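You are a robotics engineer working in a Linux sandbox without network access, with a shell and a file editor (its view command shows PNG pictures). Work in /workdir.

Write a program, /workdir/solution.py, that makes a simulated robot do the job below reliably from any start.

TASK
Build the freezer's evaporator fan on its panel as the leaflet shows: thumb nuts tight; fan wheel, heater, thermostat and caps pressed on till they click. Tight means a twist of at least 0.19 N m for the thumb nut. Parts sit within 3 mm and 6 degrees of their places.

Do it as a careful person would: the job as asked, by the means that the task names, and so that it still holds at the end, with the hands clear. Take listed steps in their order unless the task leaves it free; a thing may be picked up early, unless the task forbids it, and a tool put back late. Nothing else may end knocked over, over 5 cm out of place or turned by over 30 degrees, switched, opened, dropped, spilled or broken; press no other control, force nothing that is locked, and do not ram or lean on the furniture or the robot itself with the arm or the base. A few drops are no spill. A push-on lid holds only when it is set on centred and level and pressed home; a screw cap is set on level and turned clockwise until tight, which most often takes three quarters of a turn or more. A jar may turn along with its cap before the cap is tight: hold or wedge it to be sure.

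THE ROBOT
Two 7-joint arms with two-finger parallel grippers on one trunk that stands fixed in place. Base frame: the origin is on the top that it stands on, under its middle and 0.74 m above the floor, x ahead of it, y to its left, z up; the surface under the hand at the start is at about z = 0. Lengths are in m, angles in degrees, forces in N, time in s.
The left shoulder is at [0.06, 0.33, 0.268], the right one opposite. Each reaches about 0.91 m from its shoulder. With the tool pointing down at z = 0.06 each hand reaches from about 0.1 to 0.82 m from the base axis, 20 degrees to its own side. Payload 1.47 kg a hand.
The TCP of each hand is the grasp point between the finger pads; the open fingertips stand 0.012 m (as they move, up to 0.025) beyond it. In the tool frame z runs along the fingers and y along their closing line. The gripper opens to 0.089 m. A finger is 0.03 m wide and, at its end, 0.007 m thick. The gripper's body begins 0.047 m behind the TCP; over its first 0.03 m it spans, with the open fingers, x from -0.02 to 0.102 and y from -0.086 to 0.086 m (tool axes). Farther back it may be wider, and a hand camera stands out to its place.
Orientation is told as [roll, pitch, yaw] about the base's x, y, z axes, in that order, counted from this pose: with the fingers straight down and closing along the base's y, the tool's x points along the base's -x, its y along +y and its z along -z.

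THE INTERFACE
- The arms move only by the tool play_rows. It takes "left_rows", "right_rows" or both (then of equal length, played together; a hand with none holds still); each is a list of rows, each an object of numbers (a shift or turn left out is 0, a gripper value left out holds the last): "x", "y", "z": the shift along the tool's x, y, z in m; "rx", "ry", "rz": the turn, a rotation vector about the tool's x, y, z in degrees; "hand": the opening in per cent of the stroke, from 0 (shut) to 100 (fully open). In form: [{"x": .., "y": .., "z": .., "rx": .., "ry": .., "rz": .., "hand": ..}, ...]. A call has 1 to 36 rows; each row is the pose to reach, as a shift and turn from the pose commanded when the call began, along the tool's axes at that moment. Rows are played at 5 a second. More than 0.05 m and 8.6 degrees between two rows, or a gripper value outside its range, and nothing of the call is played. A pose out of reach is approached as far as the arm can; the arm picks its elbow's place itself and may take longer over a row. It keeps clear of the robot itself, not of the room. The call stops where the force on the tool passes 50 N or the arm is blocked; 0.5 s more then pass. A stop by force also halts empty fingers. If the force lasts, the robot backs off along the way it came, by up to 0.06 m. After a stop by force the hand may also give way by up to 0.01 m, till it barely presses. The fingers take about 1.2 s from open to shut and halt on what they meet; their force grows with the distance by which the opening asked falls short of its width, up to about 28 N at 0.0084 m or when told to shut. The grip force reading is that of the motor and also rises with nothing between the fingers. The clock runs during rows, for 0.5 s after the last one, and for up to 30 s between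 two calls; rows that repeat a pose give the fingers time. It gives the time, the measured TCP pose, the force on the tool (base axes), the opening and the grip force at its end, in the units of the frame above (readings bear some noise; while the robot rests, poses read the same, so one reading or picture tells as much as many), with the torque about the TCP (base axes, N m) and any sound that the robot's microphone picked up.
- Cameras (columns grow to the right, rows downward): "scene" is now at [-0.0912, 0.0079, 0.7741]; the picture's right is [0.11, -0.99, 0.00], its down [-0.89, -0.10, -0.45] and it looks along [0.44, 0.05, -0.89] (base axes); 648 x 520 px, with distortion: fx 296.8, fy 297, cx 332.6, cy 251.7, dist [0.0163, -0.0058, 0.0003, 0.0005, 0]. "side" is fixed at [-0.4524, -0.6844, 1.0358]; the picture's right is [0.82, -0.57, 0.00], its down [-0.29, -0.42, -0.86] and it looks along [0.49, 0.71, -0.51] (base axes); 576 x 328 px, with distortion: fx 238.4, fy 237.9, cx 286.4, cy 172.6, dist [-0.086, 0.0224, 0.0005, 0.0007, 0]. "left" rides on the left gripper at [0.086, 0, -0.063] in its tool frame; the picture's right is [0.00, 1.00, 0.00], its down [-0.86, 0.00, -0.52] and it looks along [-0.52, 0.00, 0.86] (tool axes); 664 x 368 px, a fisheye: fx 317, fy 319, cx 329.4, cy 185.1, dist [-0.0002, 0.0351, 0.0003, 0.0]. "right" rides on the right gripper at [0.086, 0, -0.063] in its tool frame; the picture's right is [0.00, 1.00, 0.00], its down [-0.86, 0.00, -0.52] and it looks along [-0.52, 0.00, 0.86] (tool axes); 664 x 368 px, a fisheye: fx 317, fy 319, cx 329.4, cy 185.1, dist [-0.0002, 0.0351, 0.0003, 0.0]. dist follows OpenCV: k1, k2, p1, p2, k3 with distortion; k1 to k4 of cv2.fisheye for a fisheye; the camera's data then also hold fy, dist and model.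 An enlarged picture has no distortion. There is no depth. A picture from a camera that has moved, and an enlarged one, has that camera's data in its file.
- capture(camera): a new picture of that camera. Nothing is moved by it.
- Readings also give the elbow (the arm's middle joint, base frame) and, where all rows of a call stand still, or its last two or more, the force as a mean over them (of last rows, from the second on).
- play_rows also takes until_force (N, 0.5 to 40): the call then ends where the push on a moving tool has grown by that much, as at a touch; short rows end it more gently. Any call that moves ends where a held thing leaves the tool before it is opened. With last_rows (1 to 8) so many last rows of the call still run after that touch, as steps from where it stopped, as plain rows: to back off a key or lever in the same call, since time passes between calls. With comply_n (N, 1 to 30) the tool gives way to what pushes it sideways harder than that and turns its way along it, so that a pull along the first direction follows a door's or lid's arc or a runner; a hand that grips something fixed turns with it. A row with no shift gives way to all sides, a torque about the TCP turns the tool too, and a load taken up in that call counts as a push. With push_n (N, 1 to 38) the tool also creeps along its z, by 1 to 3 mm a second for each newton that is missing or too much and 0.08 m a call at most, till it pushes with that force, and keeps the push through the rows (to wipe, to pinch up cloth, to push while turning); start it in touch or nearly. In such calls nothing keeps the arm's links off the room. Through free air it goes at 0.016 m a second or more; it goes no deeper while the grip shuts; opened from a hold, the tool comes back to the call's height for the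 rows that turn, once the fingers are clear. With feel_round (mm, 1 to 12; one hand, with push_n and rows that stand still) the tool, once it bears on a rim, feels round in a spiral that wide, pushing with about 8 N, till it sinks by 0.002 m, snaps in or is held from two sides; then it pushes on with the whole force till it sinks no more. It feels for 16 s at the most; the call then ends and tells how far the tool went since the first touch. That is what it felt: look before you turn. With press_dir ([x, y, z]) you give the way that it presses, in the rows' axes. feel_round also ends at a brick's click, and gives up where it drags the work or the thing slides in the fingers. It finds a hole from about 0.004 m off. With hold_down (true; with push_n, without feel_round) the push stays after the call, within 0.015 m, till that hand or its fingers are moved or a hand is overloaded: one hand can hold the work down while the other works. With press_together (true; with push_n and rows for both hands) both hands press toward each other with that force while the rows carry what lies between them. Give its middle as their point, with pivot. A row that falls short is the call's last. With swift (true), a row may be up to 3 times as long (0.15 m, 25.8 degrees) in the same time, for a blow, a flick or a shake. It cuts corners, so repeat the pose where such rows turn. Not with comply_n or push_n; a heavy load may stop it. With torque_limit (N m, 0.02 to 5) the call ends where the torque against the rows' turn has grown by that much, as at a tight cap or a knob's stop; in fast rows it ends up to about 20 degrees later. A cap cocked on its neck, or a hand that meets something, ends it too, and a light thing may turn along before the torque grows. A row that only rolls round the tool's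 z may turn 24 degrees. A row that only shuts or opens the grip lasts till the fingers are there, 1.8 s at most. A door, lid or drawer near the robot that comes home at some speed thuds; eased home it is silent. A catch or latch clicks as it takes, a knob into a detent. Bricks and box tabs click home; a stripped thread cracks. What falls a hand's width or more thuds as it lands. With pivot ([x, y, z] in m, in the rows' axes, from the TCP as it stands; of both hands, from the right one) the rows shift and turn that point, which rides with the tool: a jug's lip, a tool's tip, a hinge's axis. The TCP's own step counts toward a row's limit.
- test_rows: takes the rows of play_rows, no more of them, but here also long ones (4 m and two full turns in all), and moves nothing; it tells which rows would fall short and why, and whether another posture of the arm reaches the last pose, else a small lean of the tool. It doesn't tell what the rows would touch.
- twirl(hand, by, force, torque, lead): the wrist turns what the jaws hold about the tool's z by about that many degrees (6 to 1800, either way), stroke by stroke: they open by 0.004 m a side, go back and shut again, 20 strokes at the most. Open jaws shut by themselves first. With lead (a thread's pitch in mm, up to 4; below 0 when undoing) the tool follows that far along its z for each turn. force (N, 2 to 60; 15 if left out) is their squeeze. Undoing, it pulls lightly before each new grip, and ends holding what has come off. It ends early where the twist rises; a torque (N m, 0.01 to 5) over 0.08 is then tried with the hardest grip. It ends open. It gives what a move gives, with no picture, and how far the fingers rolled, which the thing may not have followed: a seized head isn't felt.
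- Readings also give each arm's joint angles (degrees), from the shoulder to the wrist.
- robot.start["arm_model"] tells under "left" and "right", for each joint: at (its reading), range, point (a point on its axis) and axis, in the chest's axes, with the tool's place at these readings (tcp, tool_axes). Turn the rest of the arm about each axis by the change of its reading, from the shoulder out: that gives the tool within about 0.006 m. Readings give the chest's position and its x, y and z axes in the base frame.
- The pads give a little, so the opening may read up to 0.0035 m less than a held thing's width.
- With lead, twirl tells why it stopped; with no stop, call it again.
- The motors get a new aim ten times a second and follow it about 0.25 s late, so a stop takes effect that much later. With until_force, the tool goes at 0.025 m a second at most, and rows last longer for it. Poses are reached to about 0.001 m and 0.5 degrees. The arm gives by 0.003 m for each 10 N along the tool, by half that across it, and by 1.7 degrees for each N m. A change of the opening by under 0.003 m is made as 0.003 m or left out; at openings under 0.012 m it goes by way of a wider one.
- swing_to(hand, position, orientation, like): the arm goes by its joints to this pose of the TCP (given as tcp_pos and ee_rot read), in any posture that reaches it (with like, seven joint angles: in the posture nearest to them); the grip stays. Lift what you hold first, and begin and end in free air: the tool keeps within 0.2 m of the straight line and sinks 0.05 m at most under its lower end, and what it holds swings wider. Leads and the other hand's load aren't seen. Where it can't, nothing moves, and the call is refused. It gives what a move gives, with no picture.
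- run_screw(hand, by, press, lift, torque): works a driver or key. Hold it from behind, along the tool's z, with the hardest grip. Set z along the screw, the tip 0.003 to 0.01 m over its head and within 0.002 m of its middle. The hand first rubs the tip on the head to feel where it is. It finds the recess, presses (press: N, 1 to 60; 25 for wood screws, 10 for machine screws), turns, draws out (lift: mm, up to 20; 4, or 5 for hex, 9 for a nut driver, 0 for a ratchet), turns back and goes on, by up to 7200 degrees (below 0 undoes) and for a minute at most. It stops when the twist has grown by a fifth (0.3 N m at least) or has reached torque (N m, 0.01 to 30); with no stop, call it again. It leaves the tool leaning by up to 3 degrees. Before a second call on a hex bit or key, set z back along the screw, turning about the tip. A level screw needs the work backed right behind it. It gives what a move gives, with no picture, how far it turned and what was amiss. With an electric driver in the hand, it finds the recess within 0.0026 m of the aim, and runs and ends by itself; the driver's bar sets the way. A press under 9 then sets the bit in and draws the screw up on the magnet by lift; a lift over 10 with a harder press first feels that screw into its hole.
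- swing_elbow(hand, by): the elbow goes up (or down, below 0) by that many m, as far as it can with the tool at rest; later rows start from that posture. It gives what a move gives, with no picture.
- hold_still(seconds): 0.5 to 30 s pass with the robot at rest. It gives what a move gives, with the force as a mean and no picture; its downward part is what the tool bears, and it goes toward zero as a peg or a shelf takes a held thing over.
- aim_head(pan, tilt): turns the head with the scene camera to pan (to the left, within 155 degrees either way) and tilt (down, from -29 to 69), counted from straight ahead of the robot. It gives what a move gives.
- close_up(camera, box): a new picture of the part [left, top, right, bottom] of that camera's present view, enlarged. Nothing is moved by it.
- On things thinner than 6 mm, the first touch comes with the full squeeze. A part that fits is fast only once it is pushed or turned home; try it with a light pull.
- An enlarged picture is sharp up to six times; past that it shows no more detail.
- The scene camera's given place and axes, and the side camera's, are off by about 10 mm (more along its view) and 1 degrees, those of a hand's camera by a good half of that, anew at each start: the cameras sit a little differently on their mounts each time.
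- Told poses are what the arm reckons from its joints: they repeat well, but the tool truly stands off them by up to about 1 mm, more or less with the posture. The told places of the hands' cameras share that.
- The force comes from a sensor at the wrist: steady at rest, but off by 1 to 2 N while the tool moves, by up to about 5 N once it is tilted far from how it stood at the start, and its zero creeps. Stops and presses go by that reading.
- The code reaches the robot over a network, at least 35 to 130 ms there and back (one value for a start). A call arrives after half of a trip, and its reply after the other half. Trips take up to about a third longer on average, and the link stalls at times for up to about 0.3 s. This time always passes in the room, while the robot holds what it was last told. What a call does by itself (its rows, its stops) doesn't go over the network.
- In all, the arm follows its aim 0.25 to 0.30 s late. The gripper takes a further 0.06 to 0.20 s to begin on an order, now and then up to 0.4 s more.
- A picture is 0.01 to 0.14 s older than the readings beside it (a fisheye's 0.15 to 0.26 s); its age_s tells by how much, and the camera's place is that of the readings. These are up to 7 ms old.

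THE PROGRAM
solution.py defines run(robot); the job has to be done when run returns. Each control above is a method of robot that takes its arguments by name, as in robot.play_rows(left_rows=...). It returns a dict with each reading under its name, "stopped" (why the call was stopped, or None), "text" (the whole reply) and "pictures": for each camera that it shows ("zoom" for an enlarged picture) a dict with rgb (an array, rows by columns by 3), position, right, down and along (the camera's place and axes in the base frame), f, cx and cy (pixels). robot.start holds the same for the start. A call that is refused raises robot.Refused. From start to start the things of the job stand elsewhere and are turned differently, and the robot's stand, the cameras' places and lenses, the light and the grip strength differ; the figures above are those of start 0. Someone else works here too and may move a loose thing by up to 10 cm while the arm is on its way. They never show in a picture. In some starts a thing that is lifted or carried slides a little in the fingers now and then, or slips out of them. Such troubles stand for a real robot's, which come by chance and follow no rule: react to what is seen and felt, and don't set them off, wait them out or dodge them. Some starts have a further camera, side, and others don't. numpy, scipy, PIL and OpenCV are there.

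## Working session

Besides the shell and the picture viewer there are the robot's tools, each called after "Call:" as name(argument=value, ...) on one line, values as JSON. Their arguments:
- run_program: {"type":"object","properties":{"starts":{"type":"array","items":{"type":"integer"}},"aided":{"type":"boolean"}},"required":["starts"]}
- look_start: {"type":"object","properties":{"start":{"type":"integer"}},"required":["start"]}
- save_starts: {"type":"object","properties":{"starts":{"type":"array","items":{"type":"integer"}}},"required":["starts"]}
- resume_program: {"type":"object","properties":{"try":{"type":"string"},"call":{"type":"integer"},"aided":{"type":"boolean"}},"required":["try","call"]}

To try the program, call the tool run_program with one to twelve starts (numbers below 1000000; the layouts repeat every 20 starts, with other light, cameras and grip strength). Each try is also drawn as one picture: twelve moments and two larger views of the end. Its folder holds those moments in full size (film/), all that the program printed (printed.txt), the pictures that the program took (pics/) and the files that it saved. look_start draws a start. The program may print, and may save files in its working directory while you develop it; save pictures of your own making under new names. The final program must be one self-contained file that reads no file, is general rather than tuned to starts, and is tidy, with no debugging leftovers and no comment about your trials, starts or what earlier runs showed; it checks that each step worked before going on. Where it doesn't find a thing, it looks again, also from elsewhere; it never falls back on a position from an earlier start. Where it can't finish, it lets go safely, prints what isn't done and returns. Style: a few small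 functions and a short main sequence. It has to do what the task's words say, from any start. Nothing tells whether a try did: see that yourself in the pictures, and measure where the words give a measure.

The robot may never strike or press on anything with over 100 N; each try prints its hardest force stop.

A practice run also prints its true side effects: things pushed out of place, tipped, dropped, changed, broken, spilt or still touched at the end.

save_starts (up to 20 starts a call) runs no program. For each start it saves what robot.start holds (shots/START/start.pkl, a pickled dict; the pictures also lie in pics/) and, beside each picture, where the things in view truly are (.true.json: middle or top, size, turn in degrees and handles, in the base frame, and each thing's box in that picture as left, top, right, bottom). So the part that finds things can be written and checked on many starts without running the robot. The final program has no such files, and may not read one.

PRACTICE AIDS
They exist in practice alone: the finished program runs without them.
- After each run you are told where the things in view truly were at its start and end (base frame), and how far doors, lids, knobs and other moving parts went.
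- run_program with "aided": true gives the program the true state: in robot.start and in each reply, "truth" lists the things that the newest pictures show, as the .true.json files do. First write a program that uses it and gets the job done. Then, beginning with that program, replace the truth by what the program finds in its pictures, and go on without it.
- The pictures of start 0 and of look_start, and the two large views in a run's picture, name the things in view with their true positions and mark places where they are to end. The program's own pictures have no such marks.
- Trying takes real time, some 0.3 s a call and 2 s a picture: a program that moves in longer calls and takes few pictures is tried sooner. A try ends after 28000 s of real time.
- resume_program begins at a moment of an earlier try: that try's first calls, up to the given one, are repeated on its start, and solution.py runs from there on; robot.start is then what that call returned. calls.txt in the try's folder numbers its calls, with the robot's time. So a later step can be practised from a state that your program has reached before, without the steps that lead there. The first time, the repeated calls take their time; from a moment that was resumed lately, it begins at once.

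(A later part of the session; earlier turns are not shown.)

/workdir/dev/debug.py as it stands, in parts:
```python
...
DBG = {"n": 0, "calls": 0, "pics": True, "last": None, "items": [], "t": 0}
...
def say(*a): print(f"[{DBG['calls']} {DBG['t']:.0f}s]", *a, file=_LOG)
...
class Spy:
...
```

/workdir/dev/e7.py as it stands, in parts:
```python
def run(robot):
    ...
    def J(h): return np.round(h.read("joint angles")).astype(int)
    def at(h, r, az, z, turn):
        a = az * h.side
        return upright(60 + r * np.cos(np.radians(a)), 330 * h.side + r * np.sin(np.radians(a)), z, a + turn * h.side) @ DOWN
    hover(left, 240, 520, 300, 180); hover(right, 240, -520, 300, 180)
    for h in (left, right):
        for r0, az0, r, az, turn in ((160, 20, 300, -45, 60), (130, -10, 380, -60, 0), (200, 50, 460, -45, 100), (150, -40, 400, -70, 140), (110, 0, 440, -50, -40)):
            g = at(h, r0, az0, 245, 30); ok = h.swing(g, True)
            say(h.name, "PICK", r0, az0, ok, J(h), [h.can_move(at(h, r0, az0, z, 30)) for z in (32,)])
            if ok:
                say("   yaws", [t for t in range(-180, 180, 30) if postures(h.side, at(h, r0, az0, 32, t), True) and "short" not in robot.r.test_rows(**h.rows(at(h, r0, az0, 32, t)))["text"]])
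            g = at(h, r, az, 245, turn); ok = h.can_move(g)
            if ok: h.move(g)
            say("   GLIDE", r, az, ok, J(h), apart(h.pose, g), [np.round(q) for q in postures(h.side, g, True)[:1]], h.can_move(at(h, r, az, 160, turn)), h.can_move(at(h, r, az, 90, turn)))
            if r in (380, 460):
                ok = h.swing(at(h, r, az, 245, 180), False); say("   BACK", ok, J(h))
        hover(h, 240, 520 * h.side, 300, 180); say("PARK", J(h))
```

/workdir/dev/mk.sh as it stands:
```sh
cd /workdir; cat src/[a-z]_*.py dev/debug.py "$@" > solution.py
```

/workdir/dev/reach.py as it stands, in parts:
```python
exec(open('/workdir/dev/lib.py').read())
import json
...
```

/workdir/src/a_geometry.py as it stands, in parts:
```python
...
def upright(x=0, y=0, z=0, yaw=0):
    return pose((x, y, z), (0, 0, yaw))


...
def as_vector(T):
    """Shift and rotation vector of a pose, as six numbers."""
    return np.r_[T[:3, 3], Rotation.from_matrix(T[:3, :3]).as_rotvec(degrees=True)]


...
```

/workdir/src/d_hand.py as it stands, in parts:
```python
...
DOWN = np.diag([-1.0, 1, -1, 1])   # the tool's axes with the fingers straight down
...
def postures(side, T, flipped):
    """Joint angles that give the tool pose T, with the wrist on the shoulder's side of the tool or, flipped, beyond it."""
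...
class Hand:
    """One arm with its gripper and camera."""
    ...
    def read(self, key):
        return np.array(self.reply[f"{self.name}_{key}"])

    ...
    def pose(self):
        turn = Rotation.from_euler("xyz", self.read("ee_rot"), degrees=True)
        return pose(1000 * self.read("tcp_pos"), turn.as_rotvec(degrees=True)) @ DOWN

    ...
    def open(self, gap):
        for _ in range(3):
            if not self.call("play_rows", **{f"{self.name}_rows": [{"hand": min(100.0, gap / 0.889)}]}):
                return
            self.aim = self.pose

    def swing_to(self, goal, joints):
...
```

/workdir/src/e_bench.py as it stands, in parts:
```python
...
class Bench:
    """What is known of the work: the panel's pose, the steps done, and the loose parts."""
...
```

```bash
cd /workdir; cut -c1-230 runs/018_start3/log.txt | head -40
```

```text
[248 0s] ===== thumb nut
[249 555s] swing_to left  [198.5 416.2 244.8] [0.0, 0.0, -8.7] F [-0.1, -0.2, 0.1] gap 36.0 [ 14 -38 -26 144 164 -72 -10]
[252 557s] play_rows left  [199.2 416.2 244.8] [0.0, 0.0, -8.8] F [-0.2, -0.2, 0.0] gap 36.0 
[253 558s] play_rows left  [198.  415.8  71.5] [0.2, 0.0, -6.6] F [-0.2, -0.2, 0.2] gap 36.0 
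[254 558s]    fit thumb nut 1.00/279 [199.96 415.03   3.55   0.07   0.14   7.81] d [ 1.34 -1.23  0.04  0.05  0.15 -0.81]
[255 562s] play_rows left {'until_force': 6} [199.9 415.3  31.6] [0.2, 0.0, -7.2] F [0.0, -0.2, 0.0] gap 36.0 
[256 563s] play_rows left  [199.9 415.3  31.6] [0.2, 0.0, -7.2] F [0.2, -0.3, 0.0] gap 24.4 
[257 563s]    fit thumb nut 0.96/300 [199.38 415.71   4.62  -0.13   0.53   8.91] d [-0.58  0.68  1.07 -0.22  0.37  1.1 ]
[258 565s] play_rows left  [199.5 414.7  51.5] [0.2, 0.0, -7.2] F [-0.3, -0.2, -0.6] gap 24.4 
[259 567s] play_rows left  [199.6 414.7 245.4] [0.1, 0.3, -7.0] F [-0.2, 0.0, -0.8] gap 24.4 
[260 569s] swing_to left  [366.3 389.7 374.7] [40.3, -58.4, -35.8] F [-1.3, 0.6, -0.2] gap 24.4 [  2 -60   0 150 156 -26   4]
[261 569s] REFUSED swing_to {'hand': 'left', 'position': [0.4308, 0.33, 0.5019], 'orientation': [0.020727020555643114, 64.99609612048685, -179.96746264921578]} it found no way there; nothing moved
[262 569s] REFUSED swing_to {'hand': 'left', 'position': [0.4308, 0.33, 0.5019], 'orientation': [0.020727020555643114, 64.99609612048685, -179.96746264921578]} it found no way there; nothing moved
[263 569s] REFUSED swing_to {'hand': 'left', 'position': [0.4308, 0.33, 0.5019], 'orientation': [0.020727020555643114, 64.99609612048685, -179.96746264921578]} it found no way there; nothing moved
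[264 569s] REFUSED swing_to {'hand': 'left', 'position': [0.4308, 0.33, 0.5019], 'orientation': [0.020727020555643114, 64.99609612048685, -179.96746264921578]} it found no way there; nothing moved
[265 571s] swing_to left  [366.4 389.7 374.5] [40.2, -58.4, -35.8] F [-1.1, 0.9, 0.0] gap 24.4 [  2 -60   0 150 156 -26   4]
[266 571s] REFUSED swing_to {'hand': 'left', 'position': [0.4308, 0.33, 0.5019], 'orientation': [0.020727020555643114, 64.99609612048685, -179.96746264921578]} it found no way there; nothing moved
[267 571s] REFUSED swing_to {'hand': 'left', 'position': [0.4308, 0.33, 0.5019], 'orientation': [0.020727020555643114, 64.99609612048685, -179.96746264921578]} it found no way there; nothing moved
[268 571s] REFUSED swing_to {'hand': 'left', 'position': [0.4308, 0.33, 0.5019], 'orientation': [0.020727020555643114, 64.99609612048685, -179.96746264921578]} it found no way there; nothing moved
[269 571s] REFUSED swing_to {'hand': 'left', 'position': [0.4308, 0.33, 0.5019], 'orientation': [0.020727020555643114, 64.99609612048685, -179.96746264921578]} it found no way there; nothing moved
[270 572s] swing_to left  [366.4 389.7 374.6] [40.2, -58.4, -35.8] F [-1.3, 1.0, -0.2] gap 24.4 [  2 -60   0 150 156 -26   4]
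[271 572s] REFUSED swing_to {'hand': 'left', 'position': [0.4308, 0.33, 0.5019], 'orientation': [0.020727020555643114, 64.99609612048685, -179.96746264921578]} it found no way there; nothing moved
[272 572s] REFUSED swing_to {'hand': 'left', 'position': [0.4308, 0.33, 0.5019], 'orientation': [0.020727020555643114, 64.99609612048685, -179.96746264921578]} it found no way there; nothing moved
[273 572s] REFUSED swing_to {'hand': 'left', 'position': [0.4308, 0.33, 0.5019], 'orientation': [0.020727020555643114, 64.99609612048685, -179.96746264921578]} it found no way there; nothing moved
[274 572s] REFUSED swing_to {'hand': 'left', 'position': [0.4308, 0.33, 0.5019], 'orientation': [0.020727020555643114, 64.99609612048685, -179.96746264921578]} it found no way there; nothing moved
[275 573s] swing_to left  [366.3 389.7 374.5] [40.2, -58.4, -35.8] F [-1.5, 0.6, -0.2] gap 24.4 [  2 -60   0 150 156 -26   4]
[276 573s] REFUSED swing_to {'hand': 'left', 'position': [0.4308, 0.33, 0.5019], 'orientation': [0.020727020555643114, 64.99609612048685, -179.96746264921578]} it found no way there; nothing moved
[277 573s] REFUSED swing_to {'hand': 'left', 'position': [0.4308, 0.33, 0.5019], 'orientation': [0.020727020555643114, 64.99609612048685, -179.96746264921578]} it found no way there; nothing moved
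[278 573s] REFUSED swing_to {'hand': 'left', 'position': [0.4308, 0.33, 0.5019], 'orientation': [0.020727020555643114, 64.99609612048685, -179.96746264921578]} it found no way there; nothing moved
[279 573s] REFUSED swing_to {'hand': 'left', 'position': [0.4308, 0.33, 0.5019], 'orientation': [0.020727020555643114, 64.99609612048685, -179.96746264921578]} it found no way there; nothing moved
[280 575s] swing_to left  [366.3 389.7 374.5] [40.2, -58.4, -35.8] F [-1.4, 0.7, -0.1] gap 24.4 [  2 -60   0 150 156 -26   4]
[281 575s] REFUSED swing_to {'hand': 'left', 'position': [0.4308, 0.33, 0.5019], 'orientation': [0.020727020555643114, 64.99609612048685, -179.96746264921578]} it found no way there; nothing moved
[282 575s] REFUSED swing_to {'hand': 'left', 'position': [0.4308, 0.33, 0.5019], 'orientation': [0.020727020555643114, 64.99609612048685, -179.96746264921578]} it found no way there; nothing moved
[283 575s] REFUSED swing_to {'hand': 'left', 'position': [0.4308, 0.33, 0.5019], 'orientation': [0.020727020555643114, 64.99609612048685, -179.96746264921578]} it found no way there; nothing moved
[284 575s] REFUSED swing_to {'hand': 'left', 'position': [0.4308, 0.33, 0.5019], 'orientation': [0.020727020555643114, 64.99609612048685, -179.96746264921578]} it found no way there; nothing moved
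[285 576s] swing_to left  [366.3 389.7 374.5] [40.2, -58.4, -35.8] F [-1.1, 0.8, -0.1] gap 24.4 [  2 -60   0 150 156 -26   4]
[286 576s] REFUSED swing_to {'hand': 'left', 'position': [0.4308, 0.33, 0.5019], 'orientation': [0.020727020555643114, 64.99609612048685, -179.96746264921578]} it found no way there; nothing moved
[287 576s] REFUSED swing_to {'hand': 'left', 'position': [0.4308, 0.33, 0.5019], 'orientation': [0.020727020555643114, 64.99609612048685, -179.96746264921578]} it found no way there; nothing moved
[288 576s] REFUSED swing_to {'hand': 'left', 'position': [0.4308, 0.33, 0.5019], 'orientation': [0.020727020555643114, 64.99609612048685, -179.96746264921578]} it found no way there; nothing moved
[289 576s] REFUSED swing_to {'hand': 'left', 'position': [0.4308, 0.33, 0.5019], 'orientation': [0.020727020555643114, 64.99609612048685, -179.96746264921578]} it found no way there; nothing moved
```

```bash
cd /workdir; cat > dev/e8.py <<'E'
_P = np.array([[0,0,0],[0,0,0],[0,0,.293],[.0525,0,.293],[-.0249,0,.6355],[-.0249,0,.6355],[-.1009,0,.7325],[-.1009,0,.8823]])*1000
def fk(side, q):
    q = np.array(q, float); q[::2] *= -side; T = pose((60, 330 * side, 268))
    for j in range(7): T = T @ pose(turn=(0, 0, q[j]) if j % 2 == 0 else (0, q[j], 0)) @ pose(_P[j + 1] - _P[j])
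    return T @ upright(yaw=180)
def run(robot):
    robot = Spy(robot); DBG["moves"] = False
    left, right = Hand(robot, "left"), Hand(robot, "right"); bench = Bench()
    def J(h): return np.round(h.read("joint angles")).astype(int)
    def go(h, *qs):
        for q in qs:
            ok = h.swing_to(fk(h.side, q), q); say(h.name, q, ok, J(h))
    for h in (left, right):
        def S(q5, q6, q7=0, q2=-60, q4=150, q1=0): return (q1, q2, 0, q4, q5, q6, q7)
        if h is right: go(h, S(0, 25), S(80, 0), S(160, -25))
        for k in range(2):
            say("three"); go(h, S(160, -25), S(80, 0), S(0, 25), S(80, 0), S(160, -25))
        say("narrow"); go(h, S(130, -25), S(30, 25), S(130, -25), S(30, 25), S(130, -25))
        say("flat"); go(h, S(140, 17), S(20, 17), S(140, 17), S(20, 17), S(140, 17))
        say("open"); go(h, S(150, -25, 0, -40, 130), S(0, 25, 0, -40, 130), S(150, -25, 0, -40, 130), S(0, 25, 0, -40, 130), S(150, -25, 0, -40, 130))
E
sh dev/mk.sh dev/e8.py; python3 - <<'E'
exec(open('/workdir/dev/lib.py').read())
s=open('/workdir/dev/e8.py').read(); exec(s[:s.index('def run')])
for q in ([0,-60,0,150,0,25,0],[0,-60,0,150,160,-25,0],[0,-60,0,150,80,0,0],[0,-40,0,130,0,25,0],[0,-40,0,130,150,-25,0],[14,-38,-26,144,164,-72,-10]): print(as_vector(fk(1,q)@DOWN))
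E
```

```text
[ 430.8   330.    501.94   96.71   -0.   -151.81]
[366.56 389.23 374.63  17.8  -64.31 -11.34]
[421.8  404.85 550.56  76.58 -64.26 -76.58]
[ 510.18  330.    568.17   96.71   -0.   -151.81]
[445.94 416.59 453.62  26.68 -63.44 -17.  ]
[197.6  414.92 244.96  -0.5    0.15  -8.11]
```

Call:
resume_program(try="018_start3", call=259)

```text
start 3: the program ran to its end; ended at 666 s after 53 calls; force stops 0; side effects: fan nut is still touched; picture: runs/019_start3/film.png
truly, at the start (base frame, m): fan panel middle [0.294, 0.031, 0.073], turned -87.0 degrees; motor bush middle [0.312, 0.434, 0.011], turned -81.0 degrees; motor bush middle [0.321, 0.377, 0.011], turned -81.0 degrees; fan motor middle [0.367, 0.298, 0.053], turned -81.0 degrees; long spacer middle [0.371, 0.445, 0.032], turned -81.0 degrees; long spacer middle [0.379, 0.39, 0.032], turned -81.0 degrees; motor strap middle [0.221, 0.301, 0.009], turned -81.0 degrees; fan guard middle [0.376, -0.24, 0.012], turned -90.0 degrees; red grommet middle [0.251, -0.379, 0.01], turned -62.0 degrees; red grommet middle [0.238, -0.332, 0.01], turned -115.0 degrees; red grommet middle [0.221, -0.298, 0.01], turned -90.0 degrees; red grommet middle [0.184, -0.296, 0.01], turned 157.0 degrees; thumb nut middle [0.255, 0.422, 0.011], turned -81.0 degrees; thumb nut middle [0.2, 0.414, 0.011], turned -81.0 degrees; evaporator fan wheel middle [0.22, -0.214, 0.019], turned -90.0 degrees; push cap middle [0.271, 0.339, 0.014], turned -81.0 degrees
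truly, at the end (base frame, m): fan panel middle [0.294, 0.031, 0.073], turned -87.0 degrees; motor bush middle [0.291, 0.086, 0.061], turned -169.0 degrees; fan motor middle [0.305, 0.087, 0.063], turned -86.0 degrees; long spacer middle [0.288, 0.133, 0.04], turned -154.0 degrees; long spacer middle [0.294, 0.041, 0.04], turned -79.0 degrees; motor strap middle [0.291, 0.087, 0.073], turned -87.0 degrees; fan guard middle [0.376, -0.24, 0.012], turned -90.0 degrees; red grommet middle [0.251, -0.379, 0.01], turned -62.0 degrees; red grommet middle [0.238, -0.332, 0.01], turned -115.0 degrees; red grommet middle [0.221, -0.298, 0.01], turned -90.0 degrees; red grommet middle [0.184, -0.296, 0.01], turned 157.0 degrees; thumb nut middle [0.288, 0.132, 0.084], turned -30.0 degrees; thumb nut middle [0.463, 0.423, 0.445], turned -81.0 degrees; evaporator fan wheel middle [0.22, -0.214, 0.019], turned -90.0 degrees; push cap middle [0.27, 0.339, 0.014], turned -81.0 degrees; push cap middle [0.276, 0.294, 0.014], turned -82.0 degrees
```

```bash
cd /workdir; grep -v REFUSED runs/019_start3/log.txt | cut -c1-130
```

```text
[0 0s] three
[1 569s] left (0, -60, 0, 150, 160, -25, 0) True [  2 -60   0 150 157 -25   4]
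[2 569s] left (0, -60, 0, 150, 80, 0, 0) False [  2 -60   0 150 157 -25   4]
[3 569s] left (0, -60, 0, 150, 0, 25, 0) False [  2 -60   0 150 157 -25   4]
[4 569s] left (0, -60, 0, 150, 80, 0, 0) False [  2 -60   0 150 157 -25   4]
[5 570s] left (0, -60, 0, 150, 160, -25, 0) True [  2 -60   0 150 157 -25   4]
[5 570s] three
[6 571s] left (0, -60, 0, 150, 160, -25, 0) True [  2 -60   0 150 157 -25   4]
[7 571s] left (0, -60, 0, 150, 80, 0, 0) False [  2 -60   0 150 157 -25   4]
[8 571s] left (0, -60, 0, 150, 0, 25, 0) False [  2 -60   0 150 157 -25   4]
[9 571s] left (0, -60, 0, 150, 80, 0, 0) False [  2 -60   0 150 157 -25   4]
[10 572s] left (0, -60, 0, 150, 160, -25, 0) True [  2 -60   0 150 157 -25   4]
[10 572s] narrow
[11 574s] left (0, -60, 0, 150, 130, -25, 0) True [  1 -60   0 151 127 -26   3]
[12 574s] left (0, -60, 0, 150, 30, 25, 0) False [  1 -60   0 151 127 -26   3]
[13 575s] left (0, -60, 0, 150, 130, -25, 0) True [  1 -60   0 151 127 -26   3]
[14 575s] left (0, -60, 0, 150, 30, 25, 0) False [  1 -60   0 151 127 -26   3]
[15 576s] left (0, -60, 0, 150, 130, -25, 0) True [  1 -60   0 151 127 -26   3]
[15 576s] flat
[16 578s] left (0, -60, 0, 150, 140, 17, 0) True [ -1 -60   0 150 140  17   0]
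[17 581s] left (0, -60, 0, 150, 20, 17, 0) True [  0 -60   0 150  20  17   0]
[18 584s] left (0, -60, 0, 150, 140, 17, 0) True [ -1 -60   0 150 140  17   0]
[19 587s] left (0, -60, 0, 150, 20, 17, 0) True [  0 -60   0 150  20  17   0]
[20 590s] left (0, -60, 0, 150, 140, 17, 0) True [  0 -60   0 150 139  17   1]
[20 590s] open
[21 592s] left (0, -40, 0, 130, 150, -25, 0) True [  2 -40   0 131 146 -26   4]
[22 592s] left (0, -40, 0, 130, 0, 25, 0) False [  2 -40   0 131 146 -26   4]
[23 593s] left (0, -40, 0, 130, 150, -25, 0) True [  2 -40   0 131 146 -26   4]
[24 593s] left (0, -40, 0, 130, 0, 25, 0) False [  2 -40   0 131 146 -26   4]
[25 594s] left (0, -40, 0, 130, 150, -25, 0) True [  2 -40   0 131 146 -26   4]
[26 596s] right (0, -60, 0, 150, 0, 25, 0) True [  0 -60   0 150   0  25   0]
[27 599s] right (0, -60, 0, 150, 80, 0, 0) True [  1 -60   0 150  80  -1  -1]
[28 601s] right (0, -60, 0, 150, 160, -25, 0) True [  1 -60   1 150 157 -26   4]
[28 601s] three
[29 602s] right (0, -60, 0, 150, 160, -25, 0) True [  2 -60   1 150 156 -26   4]
[30 604s] right (0, -60, 0, 150, 80, 0, 0) True [  0 -60   0 150  78   0   2]
[31 607s] right (0, -60, 0, 150, 0, 25, 0) True [  0 -60   0 150   0  25   0]
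[32 609s] right (0, -60, 0, 150, 80, 0, 0) True [  1 -60   0 150  79  -1   1]
[33 612s] right (0, -60, 0, 150, 160, -25, 0) True [  1 -60   0 150 157 -25   4]
[33 612s] three
[34 612s] right (0, -60, 0, 150, 160, -25, 0) True [  2 -60   0 150 157 -25   4]
[35 615s] right (0, -60, 0, 150, 80, 0, 0) True [  0 -60   0 150  78   0   2]
[36 617s] right (0, -60, 0, 150, 0, 25, 0) True [  0 -60   0 150   1  25   0]
[37 620s] right (0, -60, 0, 150, 80, 0, 0) True [  2 -60  -1 150  79  -1   1]
[38 622s] right (0, -60, 0, 150, 160, -25, 0) True [  2 -60   1 150 156 -25   5]
[38 622s] narrow
[39 624s] right (0, -60, 0, 150, 130, -25, 0) True [  2 -60   0 150 128 -26   2]
[40 626s] right (0, -60, 0, 150, 30, 25, 0) True [  0 -60   0 150  30  25   0]
[41 629s] right (0, -60, 0, 150, 130, -25, 0) True [  2 -60   0 150 127 -26   3]
[42 632s] right (0, -60, 0, 150, 30, 25, 0) True [  0 -60   0 150  30  25   0]
[43 635s] right (0, -60, 0, 150, 130, -25, 0) True [  1 -60   0 151 128 -25   2]
[43 635s] flat
[44 636s] right (0, -60, 0, 150, 140, 17, 0) True [ -1 -60   1 150 140  17   1]
[45 640s] right (0, -60, 0, 150, 20, 17, 0) True [  0 -60   0 150  20  17   0]
[46 643s] right (0, -60, 0, 150, 140, 17, 0) True [ -1 -60   0 150 139  18   1]
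[47 646s] right (0, -60, 0, 150, 20, 17, 0) True [  0 -60   0 150  20  17   0]
[48 649s] right (0, -60, 0, 150, 140, 17, 0) True [  0 -60   0 150 140  17   1]
[48 649s] open
[49 651s] right (0, -40, 0, 130, 150, -25, 0) True [  3 -40  -1 131 145 -26   5]
[50 655s] right (0, -40, 0, 130, 0, 25, 0) True [  0 -40   0 130   0  25   0]
[51 658s] right (0, -40, 0, 130, 150, -25, 0) True [  2 -40   0 131 147 -26   3]
[52 662s] right (0, -40, 0, 130, 0, 25, 0) True [  0 -40   0 130   0  25   0]
[53 666s] right (0, -40, 0, 130, 150, -25, 0) True [  2 -40   0 131 145 -26   5]
```

```bash
cd /workdir; python3 - <<'E'
s=open('dev/e8.py').read()
s=s[:s.index('    for h in (left, right):')]+'''    def at(h, r, az, z, turn):
        a = az * h.side
        return upright(60 + r * np.cos(np.radians(a)), 330 * h.side + r * np.sin(np.radians(a)), z, a + turn * h.side) @ DOWN
    rng = np.random.default_rng(0)
    A, B = (0, -60, 0, 150, 20, 17, 0), (0, -60, 0, 150, 140, 17, 0)
    def to(h, g, fl):
        q = postures(h.side, g, fl)
        ok = bool(q) and h.swing_to(g, q[0]); say(h.name, "goal", fl, np.round(q[:1]), ok, J(h))
    for h in (left, right):
        for k in range(7):
            if h is left or k: go(h, B)
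            go(h, A)
            to(h, at(h, rng.uniform(250, 600), rng.uniform(-60, -20), 245, rng.uniform(15, 345)), False)
            go(h, A, B)
            to(h, at(h, rng.uniform(140, 240), rng.uniform(-30, 50), 245, rng.uniform(-120, 150)), True)
        if h is left: go(h, B, A)
'''
open('dev/e8.py','w').write(s)
E
sh dev/mk.sh dev/e8.py
```

```text
(no output)
```

Call:
resume_program(try="018_start3", call=259)

```text
start 3: the program ran to its end; ended at 749 s after 84 calls; force stops 0; side effects: fan nut is still touched; picture: runs/020_start3/film.png
truly, at the start (base frame, m): fan panel middle [0.294, 0.031, 0.073], turned -87.0 degrees; motor bush middle [0.312, 0.434, 0.011], turned -81.0 degrees; motor bush middle [0.321, 0.377, 0.011], turned -81.0 degrees; fan motor middle [0.367, 0.298, 0.053], turned -81.0 degrees; long spacer middle [0.371, 0.445, 0.032], turned -81.0 degrees; long spacer middle [0.379, 0.39, 0.032], turned -81.0 degrees; motor strap middle [0.221, 0.301, 0.009], turned -81.0 degrees; fan guard middle [0.376, -0.24, 0.012], turned -90.0 degrees; red grommet middle [0.251, -0.379, 0.01], turned -62.0 degrees; red grommet middle [0.238, -0.332, 0.01], turned -115.0 degrees; red grommet middle [0.221, -0.298, 0.01], turned -90.0 degrees; red grommet middle [0.184, -0.296, 0.01], turned 157.0 degrees; thumb nut middle [0.255, 0.422, 0.011], turned -81.0 degrees; thumb nut middle [0.2, 0.414, 0.011], turned -81.0 degrees; evaporator fan wheel middle [0.22, -0.214, 0.019], turned -90.0 degrees; push cap middle [0.271, 0.339, 0.014], turned -81.0 degrees
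truly, at the end (base frame, m): fan panel middle [0.294, 0.031, 0.073], turned -87.0 degrees; motor bush middle [0.291, 0.086, 0.019], turned 176.0 degrees; motor bush middle [0.291, 0.086, 0.061], turned -169.0 degrees; fan motor middle [0.305, 0.087, 0.063], turned -86.0 degrees; long spacer middle [0.288, 0.133, 0.04], turned -154.0 degrees; long spacer middle [0.294, 0.041, 0.04], turned -79.0 degrees; motor strap middle [0.291, 0.087, 0.073], turned -87.0 degrees; fan guard middle [0.376, -0.24, 0.012], turned -90.0 degrees; red grommet middle [0.251, -0.379, 0.01], turned -62.0 degrees; red grommet middle [0.238, -0.332, 0.01], turned -115.0 degrees; red grommet middle [0.221, -0.298, 0.01], turned -90.0 degrees; red grommet middle [0.184, -0.296, 0.01], turned 157.0 degrees; thumb nut middle [0.288, 0.132, 0.084], turned -30.0 degrees; thumb nut middle [0.453, 0.329, 0.531], turned 99.0 degrees; evaporator fan wheel middle [0.22, -0.214, 0.019], turned -90.0 degrees; push cap middle [0.27, 0.339, 0.014], turned -81.0 degrees
```

```bash
cd /workdir; grep -v REFUSED runs/020_start3/log.txt | cut -c1-130 | grep -v "17, 0) True"
```

```text
[1 0s] left (0, -60, 0, 150, 140, 17, 0) False [ 15 -38 -26 144 163 -72  -8]
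[3 570s] left goal False [[  49.    0.    0.  114.   -0.   66. -151.]] False [  70  -54  -18  127  106  -57 -100]
[5 571s] left (0, -60, 0, 150, 140, 17, 0) False [  68  -53  -18  127  107  -56 -100]
[6 571s] left goal True [[  7. -42. -21. 147. 165. -73. 156.]] False [  68  -53  -18  127  107  -56 -100]
[7 571s] left (0, -60, 0, 150, 140, 17, 0) False [  68  -53  -18  127  107  -56 -100]
[9 572s] left goal False [[ 31.  -2.  -0. 116.  -0.  66.  14.]] False [  66  -53  -18  126  108  -54 -101]
[11 573s] left (0, -60, 0, 150, 140, 17, 0) False [  64  -52  -17  126  109  -53 -102]
[12 576s] left goal True [[ 28. -28. -45. 133. 159. -70. -89.]] True [ 29 -29 -45 133 159 -70 -88]
[13 576s] left (0, -60, 0, 150, 140, 17, 0) False [ 29 -29 -45 133 159 -70 -88]
[14 576s] left (0, -60, 0, 150, 20, 17, 0) False [ 29 -29 -45 133 159 -70 -88]
[15 576s] left goal False [[59. 15. -0. 95.  0. 70. 76.]] False [ 29 -29 -45 133 159 -70 -88]
[16 576s] left (0, -60, 0, 150, 20, 17, 0) False [ 29 -29 -45 133 159 -70 -88]
[17 576s] left (0, -60, 0, 150, 140, 17, 0) False [ 29 -29 -45 133 159 -70 -88]
[18 580s] left goal True [[  5. -39. -24. 145. 164. -72.  56.]] True [  4 -39 -24 145 165 -72  55]
[19 580s] left (0, -60, 0, 150, 140, 17, 0) False [  4 -39 -24 145 165 -72  55]
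[21 584s] left goal False [[  43.  -23.   -0.  137.   -0.   66. -156.]] False [  69  -53  -18  126  106  -57 -100]
[23 585s] left (0, -60, 0, 150, 140, 17, 0) False [  68  -53  -18  126  107  -56 -101]
[24 590s] left goal True [[ 20. -40. -23. 146. 165. -72.  85.]] True [ 18 -39 -22 145 166 -72  83]
[25 590s] left (0, -60, 0, 150, 140, 17, 0) False [ 18 -39 -22 145 166 -72  83]
[27 594s] left goal False [[ 45.  -1.   0. 116.   0.  66. 164.]] False [  70  -54  -18  126  106  -57 -100]
[29 595s] left (0, -60, 0, 150, 140, 17, 0) False [  68  -53  -18  126  107  -56 -101]
[30 595s] left goal True [[ 40. -28. -46. 132. 159. -70.  86.]] False [  68  -53  -18  126  107  -56 -101]
[31 595s] left (0, -60, 0, 150, 140, 17, 0) False [  68  -53  -18  126  107  -56 -101]
[33 597s] left goal False [[  44.    3.   -0.  110.    0.   67. -120.]] False [  66  -53  -18  126  108  -55 -101]
[35 598s] left (0, -60, 0, 150, 140, 17, 0) False [  65  -52  -17  126  109  -54 -102]
[36 601s] left goal True [[ 45. -31. -38. 136. 160. -70.  -6.]] True [ 43 -30 -37 136 162 -70  -8]
[37 601s] left (0, -60, 0, 150, 140, 17, 0) False [ 43 -30 -37 136 162 -70  -8]
[39 604s] left goal False [[ 24. -10.  -0. 125.  -0.  65. 143.]] False [  68  -53  -18  127  106  -56 -100]
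[41 604s] left (0, -60, 0, 150, 140, 17, 0) False [  67  -53  -18  127  107  -55 -100]
[42 608s] left goal True [[ 32. -36. -28. 142. 163. -71.  -3.]] True [ 31 -36 -28 142 163 -71  -4]
[43 608s] left (0, -60, 0, 150, 140, 17, 0) False [ 31 -36 -28 142 163 -71  -4]
[46 615s] right goal False [[ 46.  -3.  -0. 117.   0.  66. -36.]] True [ 43  -3   3 117   0  66 -36]
[48 619s] right (0, -60, 0, 150, 140, 17, 0) False [-76 -47  19 128 -96 -70 125]
[49 625s] right goal True [[ 74. -29. -43. 133. 159. -70.  78.]] True [ 70 -27 -41 133 161 -69  76]
[52 634s] right goal False [[ 27. -40.  -0. 148.  -0.  71.  95.]] False [  69  -53  -18  127  106  -57 -100]
[54 635s] right (0, -60, 0, 150, 140, 17, 0) False [  68  -53  -18  126  107  -56 -100]
[55 638s] right goal True [[  6. -38. -26. 144. 164. -72. -74.]] True [  7 -38 -26 144 163 -72 -73]
[58 650s] right goal False [[ 54. -20.  -0. 134.  -0.  66. -16.]] True [ 52 -20   2 135   0  66 -17]
[60 654s] right (0, -60, 0, 150, 140, 17, 0) False [-75 -47  19 128 -96 -70 125]
[61 660s] right goal True [[ 71. -30. -40. 135. 160. -70. -76.]] True [ 71 -30 -40 135 160 -70 -76]
[64 672s] right goal False [[  52.  -16.   -0.  130.   -0.   65. -135.]] True [  50  -16    2  130    0   65 -135]
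[66 679s] right (0, -60, 0, 150, 140, 17, 0) False [ -32  -41    1  124 -122  -43  140]
[67 685s] right goal True [[ 59. -33. -34. 139. 161. -70.  91.]] True [ 60 -33 -34 139 161 -70  92]
[70 699s] right goal False [[ 22. -30.  -0. 142.  -0.  68. -45.]] True [ 22 -30   0 142   0  68 -45]
[72 703s] right (0, -60, 0, 150, 140, 17, 0) False [-76 -47  19 128 -96 -70 125]
[73 709s] right goal True [[ 23. -40. -23. 146. 165. -73. 160.]] True [ 19 -39 -21 146 166 -72 157]
[76 724s] right goal False [[ 22. -13.   0. 128.   0.  65.  -0.]] True [ 22 -13   0 128   0  65   0]
[78 728s] right (0, -60, 0, 150, 140, 17, 0) False [ -33  -41    1  124 -121  -44  139]
[78 728s] right goal True [] False [ -33  -41    1  124 -121  -44  139]
[79 728s] right (0, -60, 0, 150, 140, 17, 0) False [ -33  -41    1  124 -121  -44  139]
[81 739s] right goal False [[42. 22.  0. 86.  0. 72. 85.]] True [41 22  0 86  0 72 85]
[83 744s] right (0, -60, 0, 150, 140, 17, 0) False [  69  -54  -18  127  106  -56 -100]
[84 749s] right goal True [[ 39. -34. -32. 140. 162. -71. 122.]] True [ 39 -34 -32 140 162 -71 123]
```

```bash
cd /workdir; grep -v REFUSED runs/020_start3/log.txt | cut -c1-130 | sed -n '1,12p;44,90p' | sed 's/(0, -60, 0, 150, 140, 17, 0)/B/; s/(0, -60, 0, 150, 20, 17, 0)/A/'; grep REFUSED runs/020_start3/log.txt | sed 's/.*}//' | sort | uniq -c
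```

```text
[1 0s] left B False [ 15 -38 -26 144 163 -72  -8]
[2 570s] left A True [  70  -54  -18  127  106  -57 -100]
[3 570s] left goal False [[  49.    0.    0.  114.   -0.   66. -151.]] False [  70  -54  -18  127  106  -57 -100]
[4 571s] left A True [  68  -53  -18  127  107  -56 -100]
[5 571s] left B False [  68  -53  -18  127  107  -56 -100]
[6 571s] left goal True [[  7. -42. -21. 147. 165. -73. 156.]] False [  68  -53  -18  127  107  -56 -100]
[7 571s] left B False [  68  -53  -18  127  107  -56 -100]
[8 572s] left A True [  66  -53  -18  126  108  -54 -101]
[9 572s] left goal False [[ 31.  -2.  -0. 116.  -0.  66.  14.]] False [  66  -53  -18  126  108  -54 -101]
[10 573s] left A True [  64  -52  -17  126  109  -53 -102]
[11 573s] left B False [  64  -52  -17  126  109  -53 -102]
[12 576s] left goal True [[ 28. -28. -45. 133. 159. -70. -89.]] True [ 29 -29 -45 133 159 -70 -88]
[44 610s] left A True [  61  -51  -16  126  111  -51 -103]
[45 613s] right A True [  0 -60   0 150  20  17   0]
[46 615s] right goal False [[ 46.  -3.  -0. 117.   0.  66. -36.]] True [ 43  -3   3 117   0  66 -36]
[47 619s] right A True [-76 -47  19 128 -96 -70 125]
[48 619s] right B False [-76 -47  19 128 -96 -70 125]
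[49 625s] right goal True [[ 74. -29. -43. 133. 159. -70.  78.]] True [ 70 -27 -41 133 161 -69  76]
[50 630s] right B True [ -52  -42   13  157  -53  -68 -166]
[51 634s] right A True [  69  -53  -18  127  106  -57 -100]
[52 634s] right goal False [[ 27. -40.  -0. 148.  -0.  71.  95.]] False [  69  -53  -18  127  106  -57 -100]
[53 635s] right A True [  68  -53  -18  126  107  -56 -100]
[54 635s] right B False [  68  -53  -18  126  107  -56 -100]
[55 638s] right goal True [[  6. -38. -26. 144. 164. -72. -74.]] True [  7 -38 -26 144 163 -72 -73]
[56 643s] right B True [ -51  -42   13  157  -52  -68 -167]
[57 646s] right A True [ 69 -54 -18 127 106 -57 -99]
[58 650s] right goal False [[ 54. -20.  -0. 134.  -0.  66. -16.]] True [ 52 -20   2 135   0  66 -17]
[59 654s] right A True [-75 -47  19 128 -96 -70 125]
[60 654s] right B False [-75 -47  19 128 -96 -70 125]
[61 660s] right goal True [[ 71. -30. -40. 135. 160. -70. -76.]] True [ 71 -30 -40 135 160 -70 -76]
[62 665s] right B True [ -52  -41   14  157  -52  -68 -166]
[63 669s] right A True [  69  -54  -18  127  106  -57 -100]
[64 672s] right goal False [[  52.  -16.   -0.  130.   -0.   65. -135.]] True [  50  -16    2  130    0   65 -135]
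[65 679s] right A True [ -32  -41    1  124 -122  -43  140]
[66 679s] right B False [ -32  -41    1  124 -122  -43  140]
[67 685s] right goal True [[ 59. -33. -34. 139. 161. -70.  91.]] True [ 60 -33 -34 139 161 -70  92]
[68 692s] right B True [ -53  -42   14  157  -53  -69 -166]
[69 696s] right A True [  69  -54  -18  126  106  -57 -100]
[70 699s] right goal False [[ 22. -30.  -0. 142.  -0.  68. -45.]] True [ 22 -30   0 142   0  68 -45]
[71 703s] right A True [-76 -47  19 128 -96 -70 125]
[72 703s] right B False [-76 -47  19 128 -96 -70 125]
[73 709s] right goal True [[ 23. -40. -23. 146. 165. -73. 160.]] True [ 19 -39 -21 146 166 -72 157]
[74 716s] right B True [ -53  -42   14  157  -52  -68 -166]
[75 721s] right A True [  69  -54  -18  126  106  -57 -100]
[76 724s] right goal False [[ 22. -13.   0. 128.   0.  65.  -0.]] True [ 22 -13   0 128   0  65   0]
[77 728s] right A True [ -33  -41    1  124 -121  -44  139]
[78 728s] right B False [ -33  -41    1  124 -121  -44  139]
[78 728s] right goal True [] False [ -33  -41    1  124 -121  -44  139]
[79 728s] right B False [ -33  -41    1  124 -121  -44  139]
[80 734s] right A True [  69  -54  -18  127  106  -57 -100]
[81 739s] right goal False [[42. 22.  0. 86.  0. 72. 85.]] True [41 22  0 86  0 72 85]
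[82 744s] right A True [  69  -54  -18  127  106  -56 -100]
[83 744s] right B False [  69  -54  -18  127  106  -56 -100]
[84 749s] right goal True [[ 39. -34. -32. 140. 162. -71. 122.]] True [ 39 -34 -32 140 162 -71 123]
     35  it found no way there; nothing moved
```

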